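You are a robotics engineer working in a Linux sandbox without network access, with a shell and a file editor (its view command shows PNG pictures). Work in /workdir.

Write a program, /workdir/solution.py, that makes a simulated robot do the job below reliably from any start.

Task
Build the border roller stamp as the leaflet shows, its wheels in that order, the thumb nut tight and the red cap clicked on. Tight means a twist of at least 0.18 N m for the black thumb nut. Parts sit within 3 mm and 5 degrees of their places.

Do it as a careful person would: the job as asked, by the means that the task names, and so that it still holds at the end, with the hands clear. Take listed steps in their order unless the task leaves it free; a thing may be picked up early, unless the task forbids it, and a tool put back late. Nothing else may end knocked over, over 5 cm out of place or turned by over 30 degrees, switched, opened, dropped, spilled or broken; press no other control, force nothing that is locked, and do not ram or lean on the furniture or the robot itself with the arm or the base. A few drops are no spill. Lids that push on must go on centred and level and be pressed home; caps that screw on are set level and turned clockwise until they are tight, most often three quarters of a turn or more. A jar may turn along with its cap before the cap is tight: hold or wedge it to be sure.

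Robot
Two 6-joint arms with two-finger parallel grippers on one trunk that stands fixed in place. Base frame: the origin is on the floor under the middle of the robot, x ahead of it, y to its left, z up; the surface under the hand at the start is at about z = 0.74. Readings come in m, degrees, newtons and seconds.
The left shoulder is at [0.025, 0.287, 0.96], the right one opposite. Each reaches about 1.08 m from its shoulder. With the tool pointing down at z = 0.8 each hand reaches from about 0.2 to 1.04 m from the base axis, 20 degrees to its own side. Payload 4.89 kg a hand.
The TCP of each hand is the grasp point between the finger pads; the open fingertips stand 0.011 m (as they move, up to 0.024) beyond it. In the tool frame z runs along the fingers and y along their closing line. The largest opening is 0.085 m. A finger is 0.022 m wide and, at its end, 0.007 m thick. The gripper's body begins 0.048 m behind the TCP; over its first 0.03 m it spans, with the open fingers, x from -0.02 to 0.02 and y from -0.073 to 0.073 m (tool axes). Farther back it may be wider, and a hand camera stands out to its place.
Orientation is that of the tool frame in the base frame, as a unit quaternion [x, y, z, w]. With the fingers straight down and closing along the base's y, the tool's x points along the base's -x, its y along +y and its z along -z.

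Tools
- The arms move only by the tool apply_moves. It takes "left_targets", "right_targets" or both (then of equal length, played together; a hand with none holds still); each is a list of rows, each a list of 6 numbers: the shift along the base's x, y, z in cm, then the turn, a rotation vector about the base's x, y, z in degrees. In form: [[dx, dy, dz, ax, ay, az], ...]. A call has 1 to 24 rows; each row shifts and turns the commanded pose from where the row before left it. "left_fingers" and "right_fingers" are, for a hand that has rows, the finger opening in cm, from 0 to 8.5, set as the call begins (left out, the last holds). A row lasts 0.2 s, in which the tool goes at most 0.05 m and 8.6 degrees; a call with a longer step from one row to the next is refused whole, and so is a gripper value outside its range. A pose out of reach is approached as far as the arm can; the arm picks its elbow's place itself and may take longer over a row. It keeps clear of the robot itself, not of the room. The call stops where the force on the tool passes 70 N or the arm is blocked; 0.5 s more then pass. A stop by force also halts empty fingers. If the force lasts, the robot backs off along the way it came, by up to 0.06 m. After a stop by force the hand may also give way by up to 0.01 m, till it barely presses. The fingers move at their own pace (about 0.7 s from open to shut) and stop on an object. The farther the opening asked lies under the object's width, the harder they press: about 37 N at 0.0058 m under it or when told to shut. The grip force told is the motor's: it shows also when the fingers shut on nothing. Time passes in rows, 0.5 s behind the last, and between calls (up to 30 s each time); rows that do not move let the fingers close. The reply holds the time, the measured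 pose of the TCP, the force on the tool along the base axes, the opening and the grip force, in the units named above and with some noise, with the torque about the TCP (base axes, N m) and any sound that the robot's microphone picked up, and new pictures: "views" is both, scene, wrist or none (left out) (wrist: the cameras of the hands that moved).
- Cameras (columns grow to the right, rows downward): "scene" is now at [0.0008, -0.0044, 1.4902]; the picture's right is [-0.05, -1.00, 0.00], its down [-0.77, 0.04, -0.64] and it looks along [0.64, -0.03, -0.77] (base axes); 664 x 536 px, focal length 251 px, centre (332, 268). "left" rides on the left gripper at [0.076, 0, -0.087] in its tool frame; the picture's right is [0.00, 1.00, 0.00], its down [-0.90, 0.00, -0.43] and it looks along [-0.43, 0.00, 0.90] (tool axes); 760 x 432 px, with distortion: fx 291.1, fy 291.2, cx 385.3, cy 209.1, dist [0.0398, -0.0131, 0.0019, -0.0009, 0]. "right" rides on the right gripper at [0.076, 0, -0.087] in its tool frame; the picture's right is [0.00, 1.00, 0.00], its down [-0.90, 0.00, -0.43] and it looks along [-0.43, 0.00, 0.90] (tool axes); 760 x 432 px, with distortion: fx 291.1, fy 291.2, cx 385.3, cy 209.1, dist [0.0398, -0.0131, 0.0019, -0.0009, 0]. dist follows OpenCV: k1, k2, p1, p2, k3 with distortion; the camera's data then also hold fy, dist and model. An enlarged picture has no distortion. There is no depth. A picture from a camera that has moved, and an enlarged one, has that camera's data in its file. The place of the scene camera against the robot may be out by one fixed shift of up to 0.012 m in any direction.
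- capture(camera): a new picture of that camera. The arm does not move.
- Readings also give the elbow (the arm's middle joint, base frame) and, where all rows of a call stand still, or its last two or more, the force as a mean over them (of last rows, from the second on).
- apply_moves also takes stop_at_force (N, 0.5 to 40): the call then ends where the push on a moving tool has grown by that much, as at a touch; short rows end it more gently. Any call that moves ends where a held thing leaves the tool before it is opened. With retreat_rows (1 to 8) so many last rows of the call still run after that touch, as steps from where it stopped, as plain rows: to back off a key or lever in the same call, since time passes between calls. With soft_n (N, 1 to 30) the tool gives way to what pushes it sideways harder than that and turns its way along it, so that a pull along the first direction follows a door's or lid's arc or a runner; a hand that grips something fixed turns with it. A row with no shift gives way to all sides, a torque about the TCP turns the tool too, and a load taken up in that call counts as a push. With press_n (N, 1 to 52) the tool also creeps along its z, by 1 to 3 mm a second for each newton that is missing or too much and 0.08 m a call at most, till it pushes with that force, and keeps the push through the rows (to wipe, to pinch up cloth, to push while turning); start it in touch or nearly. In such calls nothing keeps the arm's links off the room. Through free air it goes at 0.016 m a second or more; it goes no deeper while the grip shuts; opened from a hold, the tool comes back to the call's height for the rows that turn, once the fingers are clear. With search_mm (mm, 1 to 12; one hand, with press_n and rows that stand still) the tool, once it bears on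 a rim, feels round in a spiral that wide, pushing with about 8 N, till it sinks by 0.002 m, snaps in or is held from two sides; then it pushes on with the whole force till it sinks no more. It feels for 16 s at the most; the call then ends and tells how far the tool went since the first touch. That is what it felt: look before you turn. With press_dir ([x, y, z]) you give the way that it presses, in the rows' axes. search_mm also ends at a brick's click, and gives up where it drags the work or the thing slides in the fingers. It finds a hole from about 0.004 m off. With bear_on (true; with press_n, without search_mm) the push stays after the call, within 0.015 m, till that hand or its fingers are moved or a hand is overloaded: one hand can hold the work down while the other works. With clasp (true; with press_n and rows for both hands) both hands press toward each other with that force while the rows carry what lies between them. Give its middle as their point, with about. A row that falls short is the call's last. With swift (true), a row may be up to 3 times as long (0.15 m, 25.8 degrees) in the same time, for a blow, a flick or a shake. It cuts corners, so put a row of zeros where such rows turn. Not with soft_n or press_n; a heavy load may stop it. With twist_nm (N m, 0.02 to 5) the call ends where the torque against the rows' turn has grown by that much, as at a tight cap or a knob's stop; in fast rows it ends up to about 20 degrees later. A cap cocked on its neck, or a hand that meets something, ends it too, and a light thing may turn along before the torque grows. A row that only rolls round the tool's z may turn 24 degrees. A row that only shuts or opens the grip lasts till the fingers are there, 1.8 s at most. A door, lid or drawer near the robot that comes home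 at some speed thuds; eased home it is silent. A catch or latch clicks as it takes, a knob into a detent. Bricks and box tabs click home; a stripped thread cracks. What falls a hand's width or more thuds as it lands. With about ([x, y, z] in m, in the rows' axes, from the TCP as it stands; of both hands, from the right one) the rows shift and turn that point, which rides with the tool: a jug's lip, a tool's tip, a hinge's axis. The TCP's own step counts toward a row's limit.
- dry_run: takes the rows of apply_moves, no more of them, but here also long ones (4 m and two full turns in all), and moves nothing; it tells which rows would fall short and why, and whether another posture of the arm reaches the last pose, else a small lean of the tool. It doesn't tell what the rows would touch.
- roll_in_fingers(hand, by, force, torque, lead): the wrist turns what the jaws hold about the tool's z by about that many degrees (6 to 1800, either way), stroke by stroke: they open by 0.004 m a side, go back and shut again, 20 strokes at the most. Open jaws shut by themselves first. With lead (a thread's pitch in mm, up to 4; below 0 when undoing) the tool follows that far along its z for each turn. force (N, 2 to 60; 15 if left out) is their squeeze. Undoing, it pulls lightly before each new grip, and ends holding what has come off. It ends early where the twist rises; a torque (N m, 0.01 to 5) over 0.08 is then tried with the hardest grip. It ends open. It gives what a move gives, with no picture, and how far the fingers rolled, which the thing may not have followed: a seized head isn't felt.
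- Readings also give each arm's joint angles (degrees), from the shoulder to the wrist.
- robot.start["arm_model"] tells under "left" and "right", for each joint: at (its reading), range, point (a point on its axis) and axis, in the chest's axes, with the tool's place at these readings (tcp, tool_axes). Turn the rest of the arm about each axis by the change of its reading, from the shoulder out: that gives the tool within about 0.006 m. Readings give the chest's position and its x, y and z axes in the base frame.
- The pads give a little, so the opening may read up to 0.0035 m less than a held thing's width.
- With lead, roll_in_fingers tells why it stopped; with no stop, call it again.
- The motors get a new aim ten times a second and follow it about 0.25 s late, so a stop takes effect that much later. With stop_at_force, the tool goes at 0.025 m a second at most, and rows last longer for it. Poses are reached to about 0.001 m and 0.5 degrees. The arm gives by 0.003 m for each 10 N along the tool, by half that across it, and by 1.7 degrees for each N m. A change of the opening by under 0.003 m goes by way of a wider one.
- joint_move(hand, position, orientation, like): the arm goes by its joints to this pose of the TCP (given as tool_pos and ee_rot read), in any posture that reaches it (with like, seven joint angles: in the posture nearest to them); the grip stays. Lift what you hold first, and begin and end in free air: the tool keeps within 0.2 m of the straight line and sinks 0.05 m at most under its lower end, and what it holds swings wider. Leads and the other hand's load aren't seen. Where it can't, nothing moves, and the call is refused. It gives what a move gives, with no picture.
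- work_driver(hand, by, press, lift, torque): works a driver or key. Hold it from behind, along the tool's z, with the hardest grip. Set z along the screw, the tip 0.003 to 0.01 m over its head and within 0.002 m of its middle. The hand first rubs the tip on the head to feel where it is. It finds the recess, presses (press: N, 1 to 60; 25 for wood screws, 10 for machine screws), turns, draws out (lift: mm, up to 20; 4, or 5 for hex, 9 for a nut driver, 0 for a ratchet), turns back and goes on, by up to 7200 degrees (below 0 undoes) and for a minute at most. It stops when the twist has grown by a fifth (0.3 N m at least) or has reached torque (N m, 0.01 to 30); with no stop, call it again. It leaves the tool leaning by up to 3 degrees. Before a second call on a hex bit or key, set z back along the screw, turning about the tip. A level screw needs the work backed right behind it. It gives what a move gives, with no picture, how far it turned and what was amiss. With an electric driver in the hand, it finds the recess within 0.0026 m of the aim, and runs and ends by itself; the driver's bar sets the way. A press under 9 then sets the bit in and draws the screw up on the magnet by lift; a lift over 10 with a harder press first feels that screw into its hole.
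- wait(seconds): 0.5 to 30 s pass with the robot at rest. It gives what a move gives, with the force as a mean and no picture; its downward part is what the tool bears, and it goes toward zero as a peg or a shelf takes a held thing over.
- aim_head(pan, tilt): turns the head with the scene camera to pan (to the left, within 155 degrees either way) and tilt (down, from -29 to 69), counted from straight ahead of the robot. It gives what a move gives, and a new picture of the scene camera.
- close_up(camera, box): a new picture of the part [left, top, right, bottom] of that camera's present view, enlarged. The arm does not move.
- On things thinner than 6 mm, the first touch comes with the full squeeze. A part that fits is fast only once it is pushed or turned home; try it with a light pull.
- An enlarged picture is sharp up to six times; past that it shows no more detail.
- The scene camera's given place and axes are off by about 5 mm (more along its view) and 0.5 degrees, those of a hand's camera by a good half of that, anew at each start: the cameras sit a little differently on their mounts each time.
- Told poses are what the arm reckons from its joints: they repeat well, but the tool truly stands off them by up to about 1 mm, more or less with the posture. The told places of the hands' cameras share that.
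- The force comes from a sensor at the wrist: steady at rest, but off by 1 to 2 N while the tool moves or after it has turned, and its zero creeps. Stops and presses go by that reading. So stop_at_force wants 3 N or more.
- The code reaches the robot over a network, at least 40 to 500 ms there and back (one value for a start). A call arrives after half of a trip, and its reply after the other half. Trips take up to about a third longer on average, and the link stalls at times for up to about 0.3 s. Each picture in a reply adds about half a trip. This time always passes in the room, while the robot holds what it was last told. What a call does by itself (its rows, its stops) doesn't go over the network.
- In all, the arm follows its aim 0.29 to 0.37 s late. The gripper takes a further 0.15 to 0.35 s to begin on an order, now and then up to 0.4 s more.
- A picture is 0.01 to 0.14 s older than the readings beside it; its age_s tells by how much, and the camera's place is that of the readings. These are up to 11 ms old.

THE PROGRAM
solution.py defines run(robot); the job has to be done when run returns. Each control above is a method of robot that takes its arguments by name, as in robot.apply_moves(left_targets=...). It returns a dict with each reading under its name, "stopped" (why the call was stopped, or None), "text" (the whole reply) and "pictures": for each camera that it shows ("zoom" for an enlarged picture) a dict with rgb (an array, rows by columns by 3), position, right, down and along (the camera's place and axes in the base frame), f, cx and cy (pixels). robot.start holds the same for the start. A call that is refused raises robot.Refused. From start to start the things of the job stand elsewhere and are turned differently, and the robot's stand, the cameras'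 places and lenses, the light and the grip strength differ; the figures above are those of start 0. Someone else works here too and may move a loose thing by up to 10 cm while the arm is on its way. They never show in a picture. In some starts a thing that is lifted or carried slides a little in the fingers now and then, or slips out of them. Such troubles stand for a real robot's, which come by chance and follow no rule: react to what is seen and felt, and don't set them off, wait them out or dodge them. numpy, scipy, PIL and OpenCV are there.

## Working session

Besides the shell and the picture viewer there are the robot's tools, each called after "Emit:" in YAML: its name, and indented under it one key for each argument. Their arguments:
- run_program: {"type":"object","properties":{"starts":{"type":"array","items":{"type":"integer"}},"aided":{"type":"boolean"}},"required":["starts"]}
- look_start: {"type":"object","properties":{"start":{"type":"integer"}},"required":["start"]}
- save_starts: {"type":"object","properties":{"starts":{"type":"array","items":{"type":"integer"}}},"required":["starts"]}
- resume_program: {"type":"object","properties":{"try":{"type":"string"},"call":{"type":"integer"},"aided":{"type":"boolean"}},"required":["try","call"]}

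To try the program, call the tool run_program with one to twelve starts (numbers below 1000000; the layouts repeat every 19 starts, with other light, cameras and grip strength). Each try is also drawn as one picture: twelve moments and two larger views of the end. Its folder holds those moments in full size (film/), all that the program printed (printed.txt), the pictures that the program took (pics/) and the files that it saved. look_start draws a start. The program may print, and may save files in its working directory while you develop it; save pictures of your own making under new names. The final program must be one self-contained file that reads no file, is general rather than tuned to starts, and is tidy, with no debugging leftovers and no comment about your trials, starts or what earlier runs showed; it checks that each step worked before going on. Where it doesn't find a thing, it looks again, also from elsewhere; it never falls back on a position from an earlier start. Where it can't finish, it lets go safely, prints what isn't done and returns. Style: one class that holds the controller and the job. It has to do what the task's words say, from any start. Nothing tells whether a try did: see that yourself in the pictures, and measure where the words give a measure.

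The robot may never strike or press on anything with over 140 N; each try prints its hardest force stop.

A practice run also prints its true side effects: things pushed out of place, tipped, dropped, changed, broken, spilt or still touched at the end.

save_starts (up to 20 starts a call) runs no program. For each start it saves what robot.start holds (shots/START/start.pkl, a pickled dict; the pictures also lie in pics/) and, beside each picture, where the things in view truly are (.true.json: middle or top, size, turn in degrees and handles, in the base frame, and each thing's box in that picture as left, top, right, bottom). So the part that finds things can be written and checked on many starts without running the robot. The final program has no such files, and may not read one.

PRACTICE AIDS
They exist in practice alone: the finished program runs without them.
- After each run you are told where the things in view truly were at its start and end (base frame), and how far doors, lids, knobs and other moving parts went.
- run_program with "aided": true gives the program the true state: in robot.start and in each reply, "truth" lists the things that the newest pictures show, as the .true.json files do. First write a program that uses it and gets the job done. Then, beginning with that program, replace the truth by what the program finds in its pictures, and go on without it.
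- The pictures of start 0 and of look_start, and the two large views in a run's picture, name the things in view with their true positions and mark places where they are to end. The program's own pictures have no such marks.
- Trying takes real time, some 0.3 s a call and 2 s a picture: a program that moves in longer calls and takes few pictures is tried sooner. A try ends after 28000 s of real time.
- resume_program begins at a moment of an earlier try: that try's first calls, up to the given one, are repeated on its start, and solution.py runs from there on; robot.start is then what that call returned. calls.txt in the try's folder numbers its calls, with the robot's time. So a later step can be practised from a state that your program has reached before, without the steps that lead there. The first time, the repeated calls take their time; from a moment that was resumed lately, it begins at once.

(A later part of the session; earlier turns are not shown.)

Emit:
run_program:
  starts: [701517,113790,449627,764287,773260,378347,126999,654460,447115,508259,536365,42233]

```text
start 701517: the program ran to its end; ended at 953 s after 433 calls; force stops 0; side effects: none; picture: runs/029_start701517/film.png
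truly, at the start (base frame, m): roller stamp frame middle [0.665, 0.07, 0.802], turned 162.0 degrees; green stamp wheel middle [0.758, 0.413, 0.745], turned 80.0 degrees; white spacer ring middle [0.501, 0.071, 0.753], turned -123.0 degrees; pink stamp wheel middle [0.765, 0.244, 0.754], turned -4.0 degrees; white spacer ring middle [0.52, -0.095, 0.753], turned -93.0 degrees; yellow stamp wheel middle [0.523, 0.371, 0.754], turned 60.0 degrees; white spacer ring middle [0.766, -0.261, 0.753], turned -159.0 degrees; purple stamp wheel middle [0.64, 0.449, 0.745], turned -123.0 degrees; white spacer ring middle [0.803, -0.182, 0.753], turned -42.0 degrees; orange stamp wheel middle [0.654, 0.258, 0.754], turned 89.0 degrees; black ink roller middle [0.584, -0.033, 0.79], turned 3.0 degrees; steel bridge plate middle [0.73, -0.18, 0.759], turned -90.0 degrees; black thumb nut middle [0.794, -0.136, 0.756], turned -32.0 degrees; red axle cap middle [0.686, -0.191, 0.754], turned 12.0 degrees; roller project board middle [0.66, 0.035, 0.748], turned -90.0 degrees
truly, at the end (base frame, m): roller stamp frame middle [0.666, 0.066, 0.802], turned 161.0 degrees; green stamp wheel middle [0.743, 0.04, 0.759], turned 123.0 degrees; pink stamp wheel middle [0.743, 0.039, 0.777], turned -9.0 degrees; yellow stamp wheel middle [0.742, 0.039, 0.794], turned -34.0 degrees; purple stamp wheel middle [0.743, 0.039, 0.812], turned -145.0 degrees; orange stamp wheel middle [0.742, 0.039, 0.83], turned 84.0 degrees; black ink roller middle [0.705, 0.052, 0.795], turned -2.0 degrees; steel bridge plate middle [0.724, 0.045, 0.84], turned -19.0 degrees; black thumb nut middle [0.742, 0.039, 0.849], turned -73.0 degrees; red axle cap middle [0.705, 0.053, 0.848], turned 39.0 degrees
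Trying again: the fingers missed the spacer.
Trying again: the spacer is not where it was seen.
Trying again: the spacer slipped out of the fingers.
Trying again: the yellow wheel slipped out of the fingers.
Trying again: the spacer slipped out of the fingers.
The stamp is built and the thumb nut is tight. The cap clicked on.

start 113790: the program ran to its end; ended at 767 s after 368 calls; force stops 0; side effects: none; picture: runs/029_start113790/film.png
truly, at the start (base frame, m): roller stamp frame middle [0.665, 0.07, 0.802], turned 162.0 degrees; green stamp wheel middle [0.758, 0.413, 0.745], turned 80.0 degrees; white spacer ring middle [0.501, 0.071, 0.753], turned -123.0 degrees; pink stamp wheel middle [0.765, 0.244, 0.754], turned -4.0 degrees; white spacer ring middle [0.52, -0.095, 0.753], turned -93.0 degrees; yellow stamp wheel middle [0.523, 0.371, 0.754], turned 60.0 degrees; white spacer ring middle [0.766, -0.261, 0.753], turned -159.0 degrees; purple stamp wheel middle [0.64, 0.449, 0.745], turned -123.0 degrees; white spacer ring middle [0.803, -0.182, 0.753], turned -42.0 degrees; orange stamp wheel middle [0.654, 0.258, 0.754], turned 89.0 degrees; black ink roller middle [0.584, -0.033, 0.79], turned 3.0 degrees; steel bridge plate middle [0.73, -0.18, 0.759], turned -90.0 degrees; black thumb nut middle [0.794, -0.136, 0.756], turned -32.0 degrees; red axle cap middle [0.686, -0.191, 0.754], turned 12.0 degrees; roller project board middle [0.66, 0.035, 0.748], turned -90.0 degrees
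truly, at the end (base frame, m): roller stamp frame middle [0.666, 0.069, 0.802], turned 162.0 degrees; green stamp wheel middle [0.743, 0.044, 0.759], turned 4.0 degrees; pink stamp wheel middle [0.744, 0.044, 0.777], turned -8.0 degrees; yellow stamp wheel middle [0.743, 0.044, 0.794], turned 42.0 degrees; purple stamp wheel middle [0.743, 0.044, 0.812], turned -141.0 degrees; orange stamp wheel middle [0.743, 0.044, 0.83], turned 86.0 degrees; black ink roller middle [0.705, 0.056, 0.795], turned 1.0 degrees; steel bridge plate middle [0.725, 0.05, 0.84], turned -17.0 degrees; black thumb nut middle [0.743, 0.044, 0.849], turned -40.0 degrees; red axle cap middle [0.705, 0.056, 0.848], turned 41.0 degrees
The stamp is built and the thumb nut is tight. The cap clicked on.

start 449627: the program ran to its end; ended at 738 s after 364 calls; force stops 0; side effects: none; picture: runs/029_start449627/film.png
truly, at the start (base frame, m): roller stamp frame middle [0.629, 0.032, 0.802], turned -23.0 degrees; green stamp wheel middle [0.626, 0.357, 0.754], turned -170.0 degrees; white spacer ring middle [0.654, -0.105, 0.753], turned 11.0 degrees; pink stamp wheel middle [0.517, 0.167, 0.754], turned -168.0 degrees; white spacer ring middle [0.648, -0.27, 0.753], turned 27.0 degrees; yellow stamp wheel middle [0.773, 0.34, 0.753], turned -111.0 degrees; white spacer ring middle [0.745, -0.206, 0.753], turned -137.0 degrees; purple stamp wheel middle [0.508, 0.377, 0.754], turned 37.0 degrees; white spacer ring middle [0.69, -0.253, 0.753], turned -88.0 degrees; orange stamp wheel middle [0.73, 0.159, 0.754], turned -77.0 degrees; black ink roller middle [0.656, 0.178, 0.79], turned 165.0 degrees; steel bridge plate middle [0.673, -0.178, 0.759], turned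 -91.0 degrees; black thumb nut middle [0.463, 0.046, 0.756], turned 112.0 degrees; red axle cap middle [0.482, -0.062, 0.754], turned -1.0 degrees; roller stamp leaflet middle [0.887, 0.067, 0.873], turned -91.0 degrees; roller project board middle [0.606, 0.037, 0.748], turned -91.0 degrees
truly, at the end (base frame, m): roller stamp frame middle [0.63, 0.034, 0.802], turned -25.0 degrees; green stamp wheel middle [0.556, 0.069, 0.759], turned 163.0 degrees; pink stamp wheel middle [0.556, 0.069, 0.777], turned 76.0 degrees; yellow stamp wheel middle [0.556, 0.068, 0.794], turned -138.0 degrees; purple stamp wheel middle [0.556, 0.069, 0.812], turned 43.0 degrees; orange stamp wheel middle [0.557, 0.069, 0.83], turned -101.0 degrees; black ink roller middle [0.593, 0.052, 0.795], turned 170.0 degrees; steel bridge plate middle [0.575, 0.061, 0.84], turned -25.0 degrees; black thumb nut middle [0.556, 0.069, 0.849], turned 84.0 degrees; red axle cap middle [0.592, 0.052, 0.848], turned 95.0 degrees
Trying again: the pink wheel has moved.
The stamp is built and the thumb nut is tight. The cap clicked on.

start 764287: the program ran to its end; ended at 815 s after 395 calls; force stops 0; side effects: none; picture: runs/029_start764287/film.png
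truly, at the start (base frame, m): roller stamp frame middle [0.56, -0.043, 0.802], turned -107.0 degrees; green stamp wheel middle [0.748, 0.262, 0.754], turned -151.0 degrees; white spacer ring middle [0.648, -0.257, 0.753], turned 46.0 degrees; pink stamp wheel middle [0.641, 0.269, 0.754], turned 39.0 degrees; white spacer ring middle [0.822, -0.234, 0.753], turned -73.0 degrees; yellow stamp wheel middle [0.669, -0.117, 0.754], turned -75.0 degrees; white spacer ring middle [0.572, -0.285, 0.753], turned 13.0 degrees; purple stamp wheel middle [0.56, 0.172, 0.754], turned -177.0 degrees; white spacer ring middle [0.638, -0.191, 0.753], turned -90.0 degrees; orange stamp wheel middle [0.774, -0.059, 0.754], turned 83.0 degrees; black ink roller middle [0.913, 0.22, 0.781], turned 171.0 degrees; steel bridge plate middle [0.78, -0.28, 0.759], turned -90.0 degrees; black thumb nut middle [0.813, 0.175, 0.756], turned -93.0 degrees; red axle cap middle [0.832, 0.103, 0.754], turned -87.0 degrees; roller project board middle [0.71, -0.065, 0.748], turned -90.0 degrees
truly, at the end (base frame, m): roller stamp frame middle [0.564, -0.05, 0.802], turned -103.0 degrees; green stamp wheel middle [0.582, 0.029, 0.759], turned -75.0 degrees; white spacer ring middle [0.582, 0.029, 0.821], turned 123.0 degrees; pink stamp wheel middle [0.582, 0.029, 0.777], turned 113.0 degrees; yellow stamp wheel middle [0.582, 0.029, 0.794], turned -60.0 degrees; purple stamp wheel middle [0.582, 0.029, 0.812], turned -104.0 degrees; orange stamp wheel middle [0.582, 0.029, 0.83], turned 85.0 degrees; black ink roller middle [0.573, -0.01, 0.795], turned -111.0 degrees; steel bridge plate middle [0.577, 0.009, 0.84], turned -103.0 degrees; black thumb nut middle [0.582, 0.029, 0.849],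 turned -62.0 degrees; red axle cap middle [0.573, -0.01, 0.848], turned -85.0 degrees
Trying again: the yellow wheel has moved.
Trying again: the nut slipped out of the fingers.
The stamp is built and the thumb nut is tight. The cap clicked on.

start 773260: the program ran to its end; ended at 977 s after 387 calls; force stops 0; side effects: none; picture: runs/029_start773260/film.png
truly, at the start (base frame, m): roller stamp frame middle [0.624, 0.041, 0.802], turned -139.0 degrees; green stamp wheel middle [0.664, 0.304, 0.754], turned 164.0 degrees; white spacer ring middle [0.496, -0.28, 0.75], turned -100.0 degrees; pink stamp wheel middle [0.795, 0.239, 0.754], turned -77.0 degrees; white spacer ring middle [0.613, -0.277, 0.753], turned 7.0 degrees; yellow stamp wheel middle [0.649, 0.385, 0.745], turned 53.0 degrees; white spacer ring middle [0.489, -0.213, 0.751], turned -87.0 degrees; purple stamp wheel middle [0.376, 0.015, 0.745], turned -56.0 degrees; white spacer ring middle [0.61, -0.149, 0.753], turned 89.0 degrees; orange stamp wheel middle [0.444, -0.081, 0.745], turned -50.0 degrees; black ink roller middle [0.806, 0.316, 0.79], turned 157.0 degrees; steel bridge plate middle [0.73, -0.23, 0.759], turned -90.0 degrees; black thumb nut middle [0.674, 0.166, 0.756], turned -1.0 degrees; red axle cap middle [0.534, -0.065, 0.754], turned -47.0 degrees; roller project board middle [0.66, -0.015, 0.748], turned -90.0 degrees; roller stamp leaflet middle [0.94, -0.047, 0.873], turned -91.0 degrees
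truly, at the end (base frame, m): roller stamp frame middle [0.625, 0.036, 0.802], turned -138.0 degrees; green stamp wheel middle [0.686, 0.091, 0.759], turned -156.0 degrees; pink stamp wheel middle [0.686, 0.09, 0.777], turned -65.0 degrees; yellow stamp wheel middle [0.686, 0.091, 0.794], turned 95.0 degrees; purple stamp wheel middle [0.686, 0.091, 0.812], turned 31.0 degrees; orange stamp wheel middle [0.686, 0.09, 0.83], turned -54.0 degrees; black ink roller middle [0.656, 0.064, 0.795], turned -162.0 degrees; steel bridge plate middle [0.671, 0.077, 0.84], turned -139.0 degrees; black thumb nut middle [0.686, 0.091, 0.849], turned 46.0 degrees; red axle cap middle [0.656, 0.064, 0.848], turned -51.0 degrees
Trying again: the spacer must be gripped anew.
The stamp is built and the thumb nut is tight. The cap clicked on.

start 378347: the program ran to its end; ended at 726 s after 364 calls; force stops 0; side effects: none; picture: runs/029_start378347/film.png
truly, at the start (base frame, m): roller stamp frame middle [0.505, -0.258, 0.8], turned -38.0 degrees; green stamp wheel middle [0.622, 0.195, 0.754], turned -32.0 degrees; white spacer ring middle [0.758, -0.083, 0.753], turned -173.0 degrees; pink stamp wheel middle [0.784, 0.26, 0.754], turned 173.0 degrees; white spacer ring middle [0.742, -0.044, 0.753], turned 22.0 degrees; yellow stamp wheel middle [0.667, -0.099, 0.754], turned -160.0 degrees; white spacer ring middle [0.681, -0.206, 0.753], turned -4.0 degrees; purple stamp wheel middle [0.864, 0.249, 0.751], turned -106.0 degrees; white spacer ring middle [0.748, -0.157, 0.753], turned -162.0 degrees; orange stamp wheel middle [0.563, -0.114, 0.754], turned -58.0 degrees; black ink roller middle [0.585, 0.106, 0.79], turned 169.0 degrees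; steel bridge plate middle [0.774, -0.282, 0.759], turned -89.0 degrees; black thumb nut middle [0.671, -0.014, 0.756], turned 101.0 degrees; red axle cap middle [0.604, -0.021, 0.754], turned -150.0 degrees; roller project board middle [0.699, -0.069, 0.748], turned -89.0 degrees
truly, at the end (base frame, m): roller stamp frame middle [0.57, -0.272, 0.802], turned -91.0 degrees; green stamp wheel middle [0.572, -0.19, 0.759], turned 55.0 degrees; pink stamp wheel middle [0.572, -0.19, 0.777], turned -99.0 degrees; yellow stamp wheel middle [0.572, -0.191, 0.794], turned -162.0 degrees; purple stamp wheel middle [0.572, -0.19, 0.812], turned -33.0 degrees; orange stamp wheel middle [0.572, -0.191, 0.83], turned -60.0 degrees; black ink roller middle [0.571, -0.23, 0.795], turned 167.0 degrees; steel bridge plate middle [0.572, -0.211, 0.84], turned -91.0 degrees; black thumb nut middle [0.572, -0.19, 0.849], turned 64.0 degrees; red axle cap middle [0.571, -0.23, 0.848], turned -62.0 degrees
The stamp is built and the thumb nut is tight. The cap clicked on.

start 126999: the program ran to its end; ended at 887 s after 383 calls; force stops 0; side effects: none; picture: runs/029_start126999/film.png
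truly, at the start (base frame, m): roller stamp frame middle [0.624, 0.073, 0.802], turned -81.0 degrees; green stamp wheel middle [0.447, 0.244, 0.753], turned -15.0 degrees; white spacer ring middle [0.57, -0.086, 0.753], turned -136.0 degrees; pink stamp wheel middle [0.52, -0.007, 0.754], turned -61.0 degrees; white spacer ring middle [0.446, -0.051, 0.75], turned -97.0 degrees; yellow stamp wheel middle [0.583, 0.463, 0.745], turned 160.0 degrees; white spacer ring middle [0.468, 0.114, 0.753], turned 172.0 degrees; purple stamp wheel middle [0.548, 0.338, 0.754], turned -130.0 degrees; white spacer ring middle [0.456, -0.092, 0.753], turned -110.0 degrees; orange stamp wheel middle [0.52, 0.221, 0.754], turned 8.0 degrees; black ink roller middle [0.745, 0.163, 0.79], turned 125.0 degrees; steel bridge plate middle [0.68, -0.13, 0.759], turned -90.0 degrees; black thumb nut middle [0.615, -0.199, 0.756], turned 161.0 degrees; red axle cap middle [0.522, -0.229, 0.754], turned 61.0 degrees; roller stamp leaflet middle [0.884, 0.034, 0.873], turned -91.0 degrees; roller project board middle [0.61, 0.085, 0.748], turned -90.0 degrees
truly, at the end (base frame, m): roller stamp frame middle [0.623, 0.066, 0.802], turned -85.0 degrees; green stamp wheel middle [0.615, 0.148, 0.759], turned 44.0 degrees; pink stamp wheel middle [0.615, 0.147, 0.777], turned -70.0 degrees; yellow stamp wheel middle [0.615, 0.148, 0.794], turned 168.0 degrees; purple stamp wheel middle [0.615, 0.148, 0.812], turned -125.0 degrees; orange stamp wheel middle [0.615, 0.148, 0.83], turned 14.0 degrees; black ink roller middle [0.619, 0.108, 0.795], turned 130.0 degrees; steel bridge plate middle [0.617, 0.127, 0.84], turned -85.0 degrees; black thumb nut middle [0.615, 0.147, 0.849], turned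 35.0 degrees; red axle cap middle [0.619, 0.107, 0.848], turned -24.0 degrees
The stamp is built and the thumb nut is tight. The cap clicked on.

start 654460: the program ran to its end; ended at 705 s after 361 calls; force stops 0; side effects: none; picture: runs/029_start654460/film.png
truly, at the start (base frame, m): roller stamp frame middle [0.678, -0.032, 0.802], turned 106.0 degrees; green stamp wheel middle [0.536, 0.029, 0.745], turned 41.0 degrees; white spacer ring middle [0.596, -0.098, 0.751], turned 109.0 degrees; pink stamp wheel middle [0.847, -0.03, 0.754], turned 6.0 degrees; white spacer ring middle [0.905, -0.184, 0.753], turned 8.0 degrees; yellow stamp wheel middle [0.902, 0.194, 0.754], turned -77.0 degrees; white spacer ring middle [0.619, -0.359, 0.753], turned 23.0 degrees; purple stamp wheel middle [0.708, 0.165, 0.754], turned 95.0 degrees; white spacer ring middle [0.699, -0.202, 0.753], turned -84.0 degrees; orange stamp wheel middle [0.503, 0.148, 0.745], turned -131.0 degrees; black ink roller middle [0.734, 0.229, 0.79], turned -19.0 degrees; steel bridge plate middle [0.83, -0.28, 0.759], turned -90.0 degrees; black thumb nut middle [0.816, -0.126, 0.756], turned -17.0 degrees; roller project board middle [0.76, -0.065, 0.748], turned -90.0 degrees
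truly, at the end (base frame, m): roller stamp frame middle [0.676, -0.032, 0.802], turned 107.0 degrees; green stamp wheel middle [0.699, -0.11, 0.759], turned -35.0 degrees; pink stamp wheel middle [0.7, -0.11, 0.777], turned 9.0 degrees; yellow stamp wheel middle [0.7, -0.11, 0.795], turned -150.0 degrees; purple stamp wheel middle [0.7, -0.11, 0.812], turned 172.0 degrees; orange stamp wheel middle [0.7, -0.11, 0.83], turned -129.0 degrees; black ink roller middle [0.688, -0.071, 0.795], turned -17.0 degrees; steel bridge plate middle [0.694, -0.091, 0.84], turned -73.0 degrees; black thumb nut middle [0.699, -0.11, 0.849], turned -47.0 degrees; red axle cap middle [0.688, -0.072, 0.848], turned -94.0 degrees
The stamp is built and the thumb nut is tight. The cap clicked on.

start 447115: the program ran to its end; ended at 802 s after 389 calls; force stops 0; side effects: none; picture: runs/029_start447115/film.png
truly, at the start (base frame, m): roller stamp frame middle [0.584, -0.101, 0.802], turned -61.0 degrees; green stamp wheel middle [0.488, 0.126, 0.751], turned -5.0 degrees; white spacer ring middle [0.496, -0.387, 0.75], turned 69.0 degrees; pink stamp wheel middle [0.552, 0.29, 0.751], turned 61.0 degrees; white spacer ring middle [0.72, -0.149, 0.753], turned 31.0 degrees; yellow stamp wheel middle [0.665, 0.049, 0.754], turned 165.0 degrees; white spacer ring middle [0.432, -0.17, 0.744], turned -7.0 degrees; purple stamp wheel middle [0.79, 0.184, 0.754], turned 167.0 degrees; white spacer ring middle [0.637, -0.383, 0.753], turned -177.0 degrees; orange stamp wheel middle [0.749, -0.031, 0.754], turned 84.0 degrees; black ink roller middle [0.669, 0.208, 0.79], turned -137.0 degrees; steel bridge plate middle [0.73, -0.28, 0.759], turned -90.0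 degrees; black thumb nut middle [0.567, 0.049, 0.756], turned -66.0 degrees; red axle cap middle [0.741, 0.077, 0.754], turned -52.0 degrees; roller project board middle [0.66, -0.065, 0.748], turned -90.0 degrees; roller stamp leaflet middle [0.935, -0.065, 0.873], turned -90.0 degrees
truly, at the end (base frame, m): roller stamp frame middle [0.583, -0.101, 0.802], turned -62.0 degrees; green stamp wheel middle [0.545, -0.029, 0.759], turned -55.0 degrees; pink stamp wheel middle [0.545, -0.029, 0.777], turned 88.0 degrees; yellow stamp wheel middle [0.545, -0.029, 0.794], turned 163.0 degrees; purple stamp wheel middle [0.545, -0.029, 0.812], turned 104.0 degrees; orange stamp wheel middle [0.545, -0.029, 0.83], turned 81.0 degrees; black ink roller middle [0.564, -0.064, 0.795], turned 161.0 degrees; steel bridge plate middle [0.554, -0.047, 0.84], turned -62.0 degrees; black thumb nut middle [0.545, -0.029, 0.849], turned -109.0 degrees; red axle cap middle [0.564, -0.064, 0.848], turned 37.0 degrees
The stamp is built and the thumb nut is tight. The cap clicked on.

start 508259: the program ran to its end; ended at 974 s after 406 calls; force stops 0; side effects: none; picture: runs/029_start508259/film.png
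truly, at the start (base frame, m): roller stamp frame middle [0.557, 0.004, 0.802], turned 2.0 degrees; green stamp wheel middle [0.742, 0.208, 0.754], turned -113.0 degrees; white spacer ring middle [0.633, -0.3, 0.753], turned -20.0 degrees; pink stamp wheel middle [0.491, 0.085, 0.753], turned -47.0 degrees; white spacer ring middle [0.678, -0.146, 0.753], turned 5.0 degrees; yellow stamp wheel middle [0.759, 0.024, 0.754], turned 53.0 degrees; white spacer ring middle [0.587, -0.374, 0.753], turned -39.0 degrees; purple stamp wheel middle [0.504, 0.22, 0.754], turned 15.0 degrees; white spacer ring middle [0.621, -0.157, 0.753], turned 86.0 degrees; orange stamp wheel middle [0.583, 0.209, 0.754], turned -57.0 degrees; black ink roller middle [0.646, 0.074, 0.79], turned -21.0 degrees; steel bridge plate middle [0.72, -0.285, 0.759], turned -91.0 degrees; black thumb nut middle [0.782, 0.102, 0.756], turned -106.0 degrees; red axle cap middle [0.58, -0.32, 0.754], turned -15.0 degrees; roller project board middle [0.652, -0.07, 0.748], turned -91.0 degrees; roller stamp leaflet middle [0.939, -0.069, 0.873], turned -89.0 degrees
truly, at the end (base frame, m): roller stamp frame middle [0.631, -0.028, 0.802], turned -1.0 degrees; green stamp wheel middle [0.55, -0.026, 0.759], turned -113.0 degrees; pink stamp wheel middle [0.55, -0.026, 0.777], turned -6.0 degrees; yellow stamp wheel middle [0.55, -0.026, 0.795], turned 55.0 degrees; purple stamp wheel middle [0.55, -0.026, 0.812], turned 15.0 degrees; orange stamp wheel middle [0.549, -0.027, 0.83], turned -57.0 degrees; black ink roller middle [0.59, -0.027, 0.795], turned -22.0 degrees; steel bridge plate middle [0.57, -0.026, 0.84], turned 179.0 degrees; black thumb nut middle [0.549, -0.026, 0.849], turned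 -142.0 degrees; red axle cap middle [0.589, -0.027, 0.848], turned -15.0 degrees
The stamp is built and the thumb nut is tight. The cap clicked on.

start 536365: the program ran to its end; ended at 1014 s after 415 calls; force stops 0; side effects: none; picture: runs/029_start536365/film.png
truly, at the start (base frame, m): roller stamp frame middle [0.632, -0.024, 0.802], turned -96.0 degrees; green stamp wheel middle [0.6, 0.258, 0.754], turned 68.0 degrees; white spacer ring middle [0.752, -0.265, 0.753], turned -4.0 degrees; pink stamp wheel middle [0.447, 0.195, 0.753], turned 22.0 degrees; white spacer ring middle [0.479, -0.196, 0.753], turned -21.0 degrees; yellow stamp wheel middle [0.776, 0.266, 0.752], turned 68.0 degrees; white spacer ring middle [0.609, -0.179, 0.753], turned 32.0 degrees; purple stamp wheel middle [0.548, -0.056, 0.754], turned 0.0 degrees; white spacer ring middle [0.533, -0.363, 0.753], turned -51.0 degrees; orange stamp wheel middle [0.561, 0.098, 0.754], turned -180.0 degrees; black ink roller middle [0.473, -0.076, 0.79], turned -56.0 degrees; steel bridge plate middle [0.68, -0.28, 0.759], turned -90.0 degrees; black thumb nut middle [0.555, -0.151, 0.756], turned -178.0 degrees; red axle cap middle [0.538, -0.208, 0.754], turned 3.0 degrees; roller project board middle [0.61, -0.065, 0.748], turned -90.0 degrees
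truly, at the end (base frame, m): roller stamp frame middle [0.632, -0.024, 0.802], turned -100.0 degrees; green stamp wheel middle [0.646, 0.056, 0.759], turned 148.0 degrees; pink stamp wheel middle [0.646, 0.056, 0.777], turned 78.0 degrees; yellow stamp wheel middle [0.646, 0.056, 0.794], turned 150.0 degrees; purple stamp wheel middle [0.646, 0.056, 0.812], turned 21.0 degrees; orange stamp wheel middle [0.646, 0.056, 0.83], turned 155.0 degrees; black ink roller middle [0.639, 0.016, 0.795], turned -50.0 degrees; steel bridge plate middle [0.643, 0.037, 0.84], turned -100.0 degrees; black thumb nut middle [0.646, 0.056, 0.849], turned 144.0 degrees; red axle cap middle [0.639, 0.017, 0.848], turned 83.0 degrees
Trying again: the spacer has moved.
The stamp is built and the thumb nut is tight. The cap clicked on.

start 42233: the program ran to its end; ended at 948 s after 395 calls; force stops 0; side effects: none; picture: runs/029_start42233/film.png
truly, at the start (base frame, m): roller stamp frame middle [0.72, 0.008, 0.802], turned 119.0 degrees; green stamp wheel middle [0.805, 0.323, 0.754], turned 33.0 degrees; white spacer ring middle [0.746, -0.341, 0.753], turned -160.0 degrees; pink stamp wheel middle [0.976, 0.287, 0.745], turned 22.0 degrees; white spacer ring middle [0.595, -0.179, 0.75], turned 148.0 degrees; yellow stamp wheel middle [0.676, 0.211, 0.754], turned 167.0 degrees; white spacer ring middle [0.824, -0.293, 0.753], turned 103.0 degrees; purple stamp wheel middle [0.611, 0.033, 0.754], turned -89.0 degrees; white spacer ring middle [0.851, -0.062, 0.753], turned -77.0 degrees; orange stamp wheel middle [0.606, 0.3, 0.754], turned -54.0 degrees; black ink roller middle [0.486, 0.078, 0.781], turned -123.0 degrees; steel bridge plate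 middle [0.83, -0.23, 0.759], turned -90.0 degrees; black thumb nut middle [0.887, -0.257, 0.756], turned 177.0 degrees; red axle cap middle [0.835, 0.079, 0.754], turned -117.0 degrees
truly, at the end (base frame, m): roller stamp frame middle [0.724, 0.005, 0.802], turned 116.0 degrees; green stamp wheel middle [0.759, -0.068, 0.759], turned -28.0 degrees; pink stamp wheel middle [0.759, -0.068, 0.777], turned -26.0 degrees; yellow stamp wheel middle [0.759, -0.068, 0.794], turned 102.0 degrees; purple stamp wheel middle [0.759, -0.068, 0.812], turned -93.0 degrees; orange stamp wheel middle [0.759, -0.068, 0.83], turned -58.0 degrees; black ink roller middle [0.742, -0.032, 0.795], turned -128.0 degrees; steel bridge plate middle [0.751, -0.051, 0.84], turned -64.0 degrees; black thumb nut middle [0.759, -0.068, 0.849], turned 136.0 degrees; red axle cap middle [0.742, -0.032, 0.848], turned -59.0 degrees
Trying again: the red cap must be gripped anew.
The stamp is built and the thumb nut is tight. The cap clicked on.
```

```bash
cd /workdir; ls runs/029_start701517 runs/029_start701517/film; cat dev/mont.py; python3 -c "
from PIL import Image
print(Image.open('runs/029_start701517/film.png').size)"; ls runs/029_start701517/pics | tail -5; tail -12 runs/029_start701517/calls.txt | cut -c1-250; grep -il "thud" runs/029_*/calls.txt
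```

```text
runs/029_start701517:
calls.txt
film
film.png
pics
printed.txt
solution.py

runs/029_start701517/film:
00_0s.png
01_49s.png
02_85s.png
03_139s.png
04_184s.png
05_232s.png
06_317s.png
07_399s.png
08_498s.png
09_618s.png
10_807s.png
11_953s.png
import sys,cv2,numpy as np
# usage: mont.py out cols width files...
out,cols,w=sys.argv[1],int(sys.argv[2]),int(sys.argv[3]); ims=[]
for f in sys.argv[4:]:
    i=cv2.imread(f); i=cv2.resize(i,(w,int(i.shape[0]*w/i.shape[1])),interpolation=cv2.INTER_AREA)
    cv2.putText(i,f.split('/')[-1][:-4],(3,14),0,0.45,(0,255,255),1); ims.append(i)
h=max(i.shape[0] for i in ims); ims=[np.pad(i,((0,h-i.shape[0]),(0,0),(0,0))) for i in ims]
while len(ims)%cols: ims.append(ims[0]*0)
cv2.imwrite(out,np.vstack([np.hstack(ims[k:k+cols]) for k in range(0,len(ims),cols)]))
(1280, 1000)
463_zoom.png
465_zoom.json
465_zoom.png
477_zoom.json
477_zoom.png
422 933.1 s apply_moves
423 934.4 s apply_moves
424 935.7 s apply_moves
425 937.9 s apply_moves
426 939.0 s apply_moves
427 941.5 s apply_moves
428 943.6 s apply_moves
429 945.7 s apply_moves
430 947.1 s apply_moves
431 948.6 s apply_moves
432 948.8 s close_up
433 952.8 s apply_moves
```

View /workdir/runs/029_start701517/film.png

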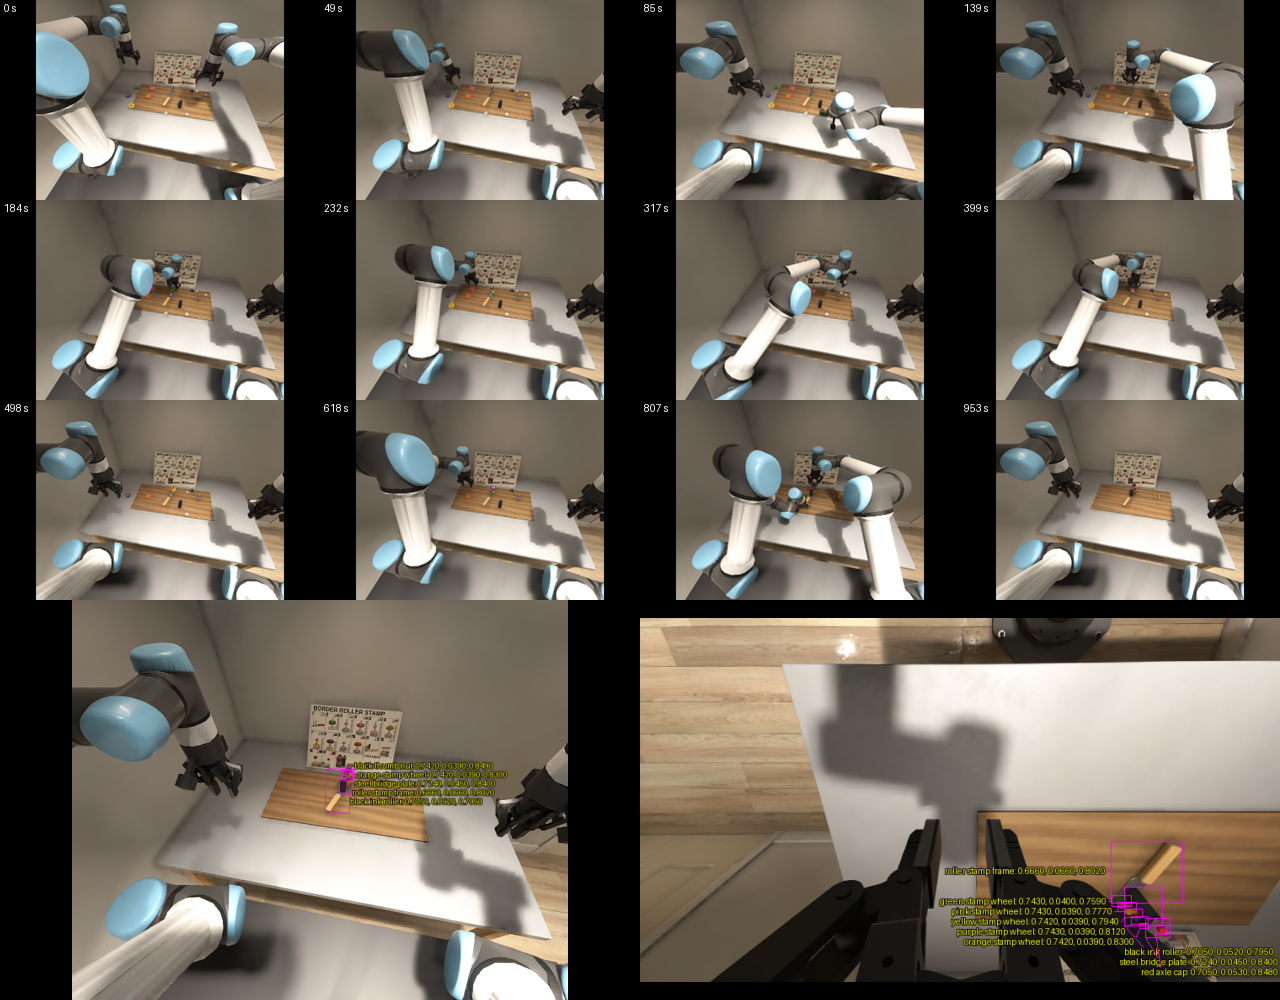

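```bash
cd /workdir; python3 dev/mont.py /tmp/ends.png 3 520 $(for d in runs/029_start*; do ls $d/pics/*zoom.png | tail -1; done); python3 dev/mont.py /tmp/leaf.png 2 700 $(for d in runs/029_start701517 runs/029_start42233; do ls $d/pics/*zoom.png | head -1; done); cmp solution.py /tmp/sol029.py && cmp solution.py runs/029_start42233/solution.py && echo same; grep -n "#" solution.py | grep -v -- "-----"; grep -n "open(\|print(\|^import\|^from\|^class " solution.py
```

```text
same
28:HANDY = np.array([0.57, 0.0, BOARD_Z])  # where both hands reach best
30:# A solid is an upright prism over a rounded rectangle, in mm in its thing's own frame:
31:# middle x, y; half length, half width; corner radius; bottom, top; radius of its rims.
52:# A ring is a circle that shows on a face, in mm: middle x, y, z; radius; the side it faces.
63:NECK = (64 * MM, 84 * MM)  # where the frame's plate tapers, which its solids leave out
65:# How far, in degrees, a thing may be turned about its y or else its x where it has come to rest.
70:# Hue and its tolerance in degrees, and the least saturation.
75:# Where the fingers take a thing, in mm: its width; the x and z of the place; the tips' reach past it.
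81:# Where the parts' feet sit on the frame.
86:# The heights of a part's foot on the frame at which it meets its stud, and is past all that may catch it.
91:HOME, PRESSED_HOME = 2.5 * MM, 4 * MM  # how far above its seat a part may seem, before and after a press
95:SLIP_NM_PER_N = 0.008  # the twist that the fingers can slowly put on the nut, for each newton of grip
99:# The tool's yaw and pitch in degrees, and where the disc that it looks at then is in the camera's frame.
7:import functools
8:import itertools
9:import re
10:from types import SimpleNamespace
12:import cv2
13:import numpy as np
14:from scipy.optimize import least_squares
15:from scipy.spatial.distance import cdist
16:from scipy.spatial.transform import Rotation
794:class StampBuilder:
1734:                print(f"Trying again: {trouble}.")
1753:                print(f"While withdrawing: {trouble}.")
1760:            print("The stamp is built and the thumb nut is tight.",
1764:            print(f"Stopped, as {trouble}. Not fitted: {missing}.")
```

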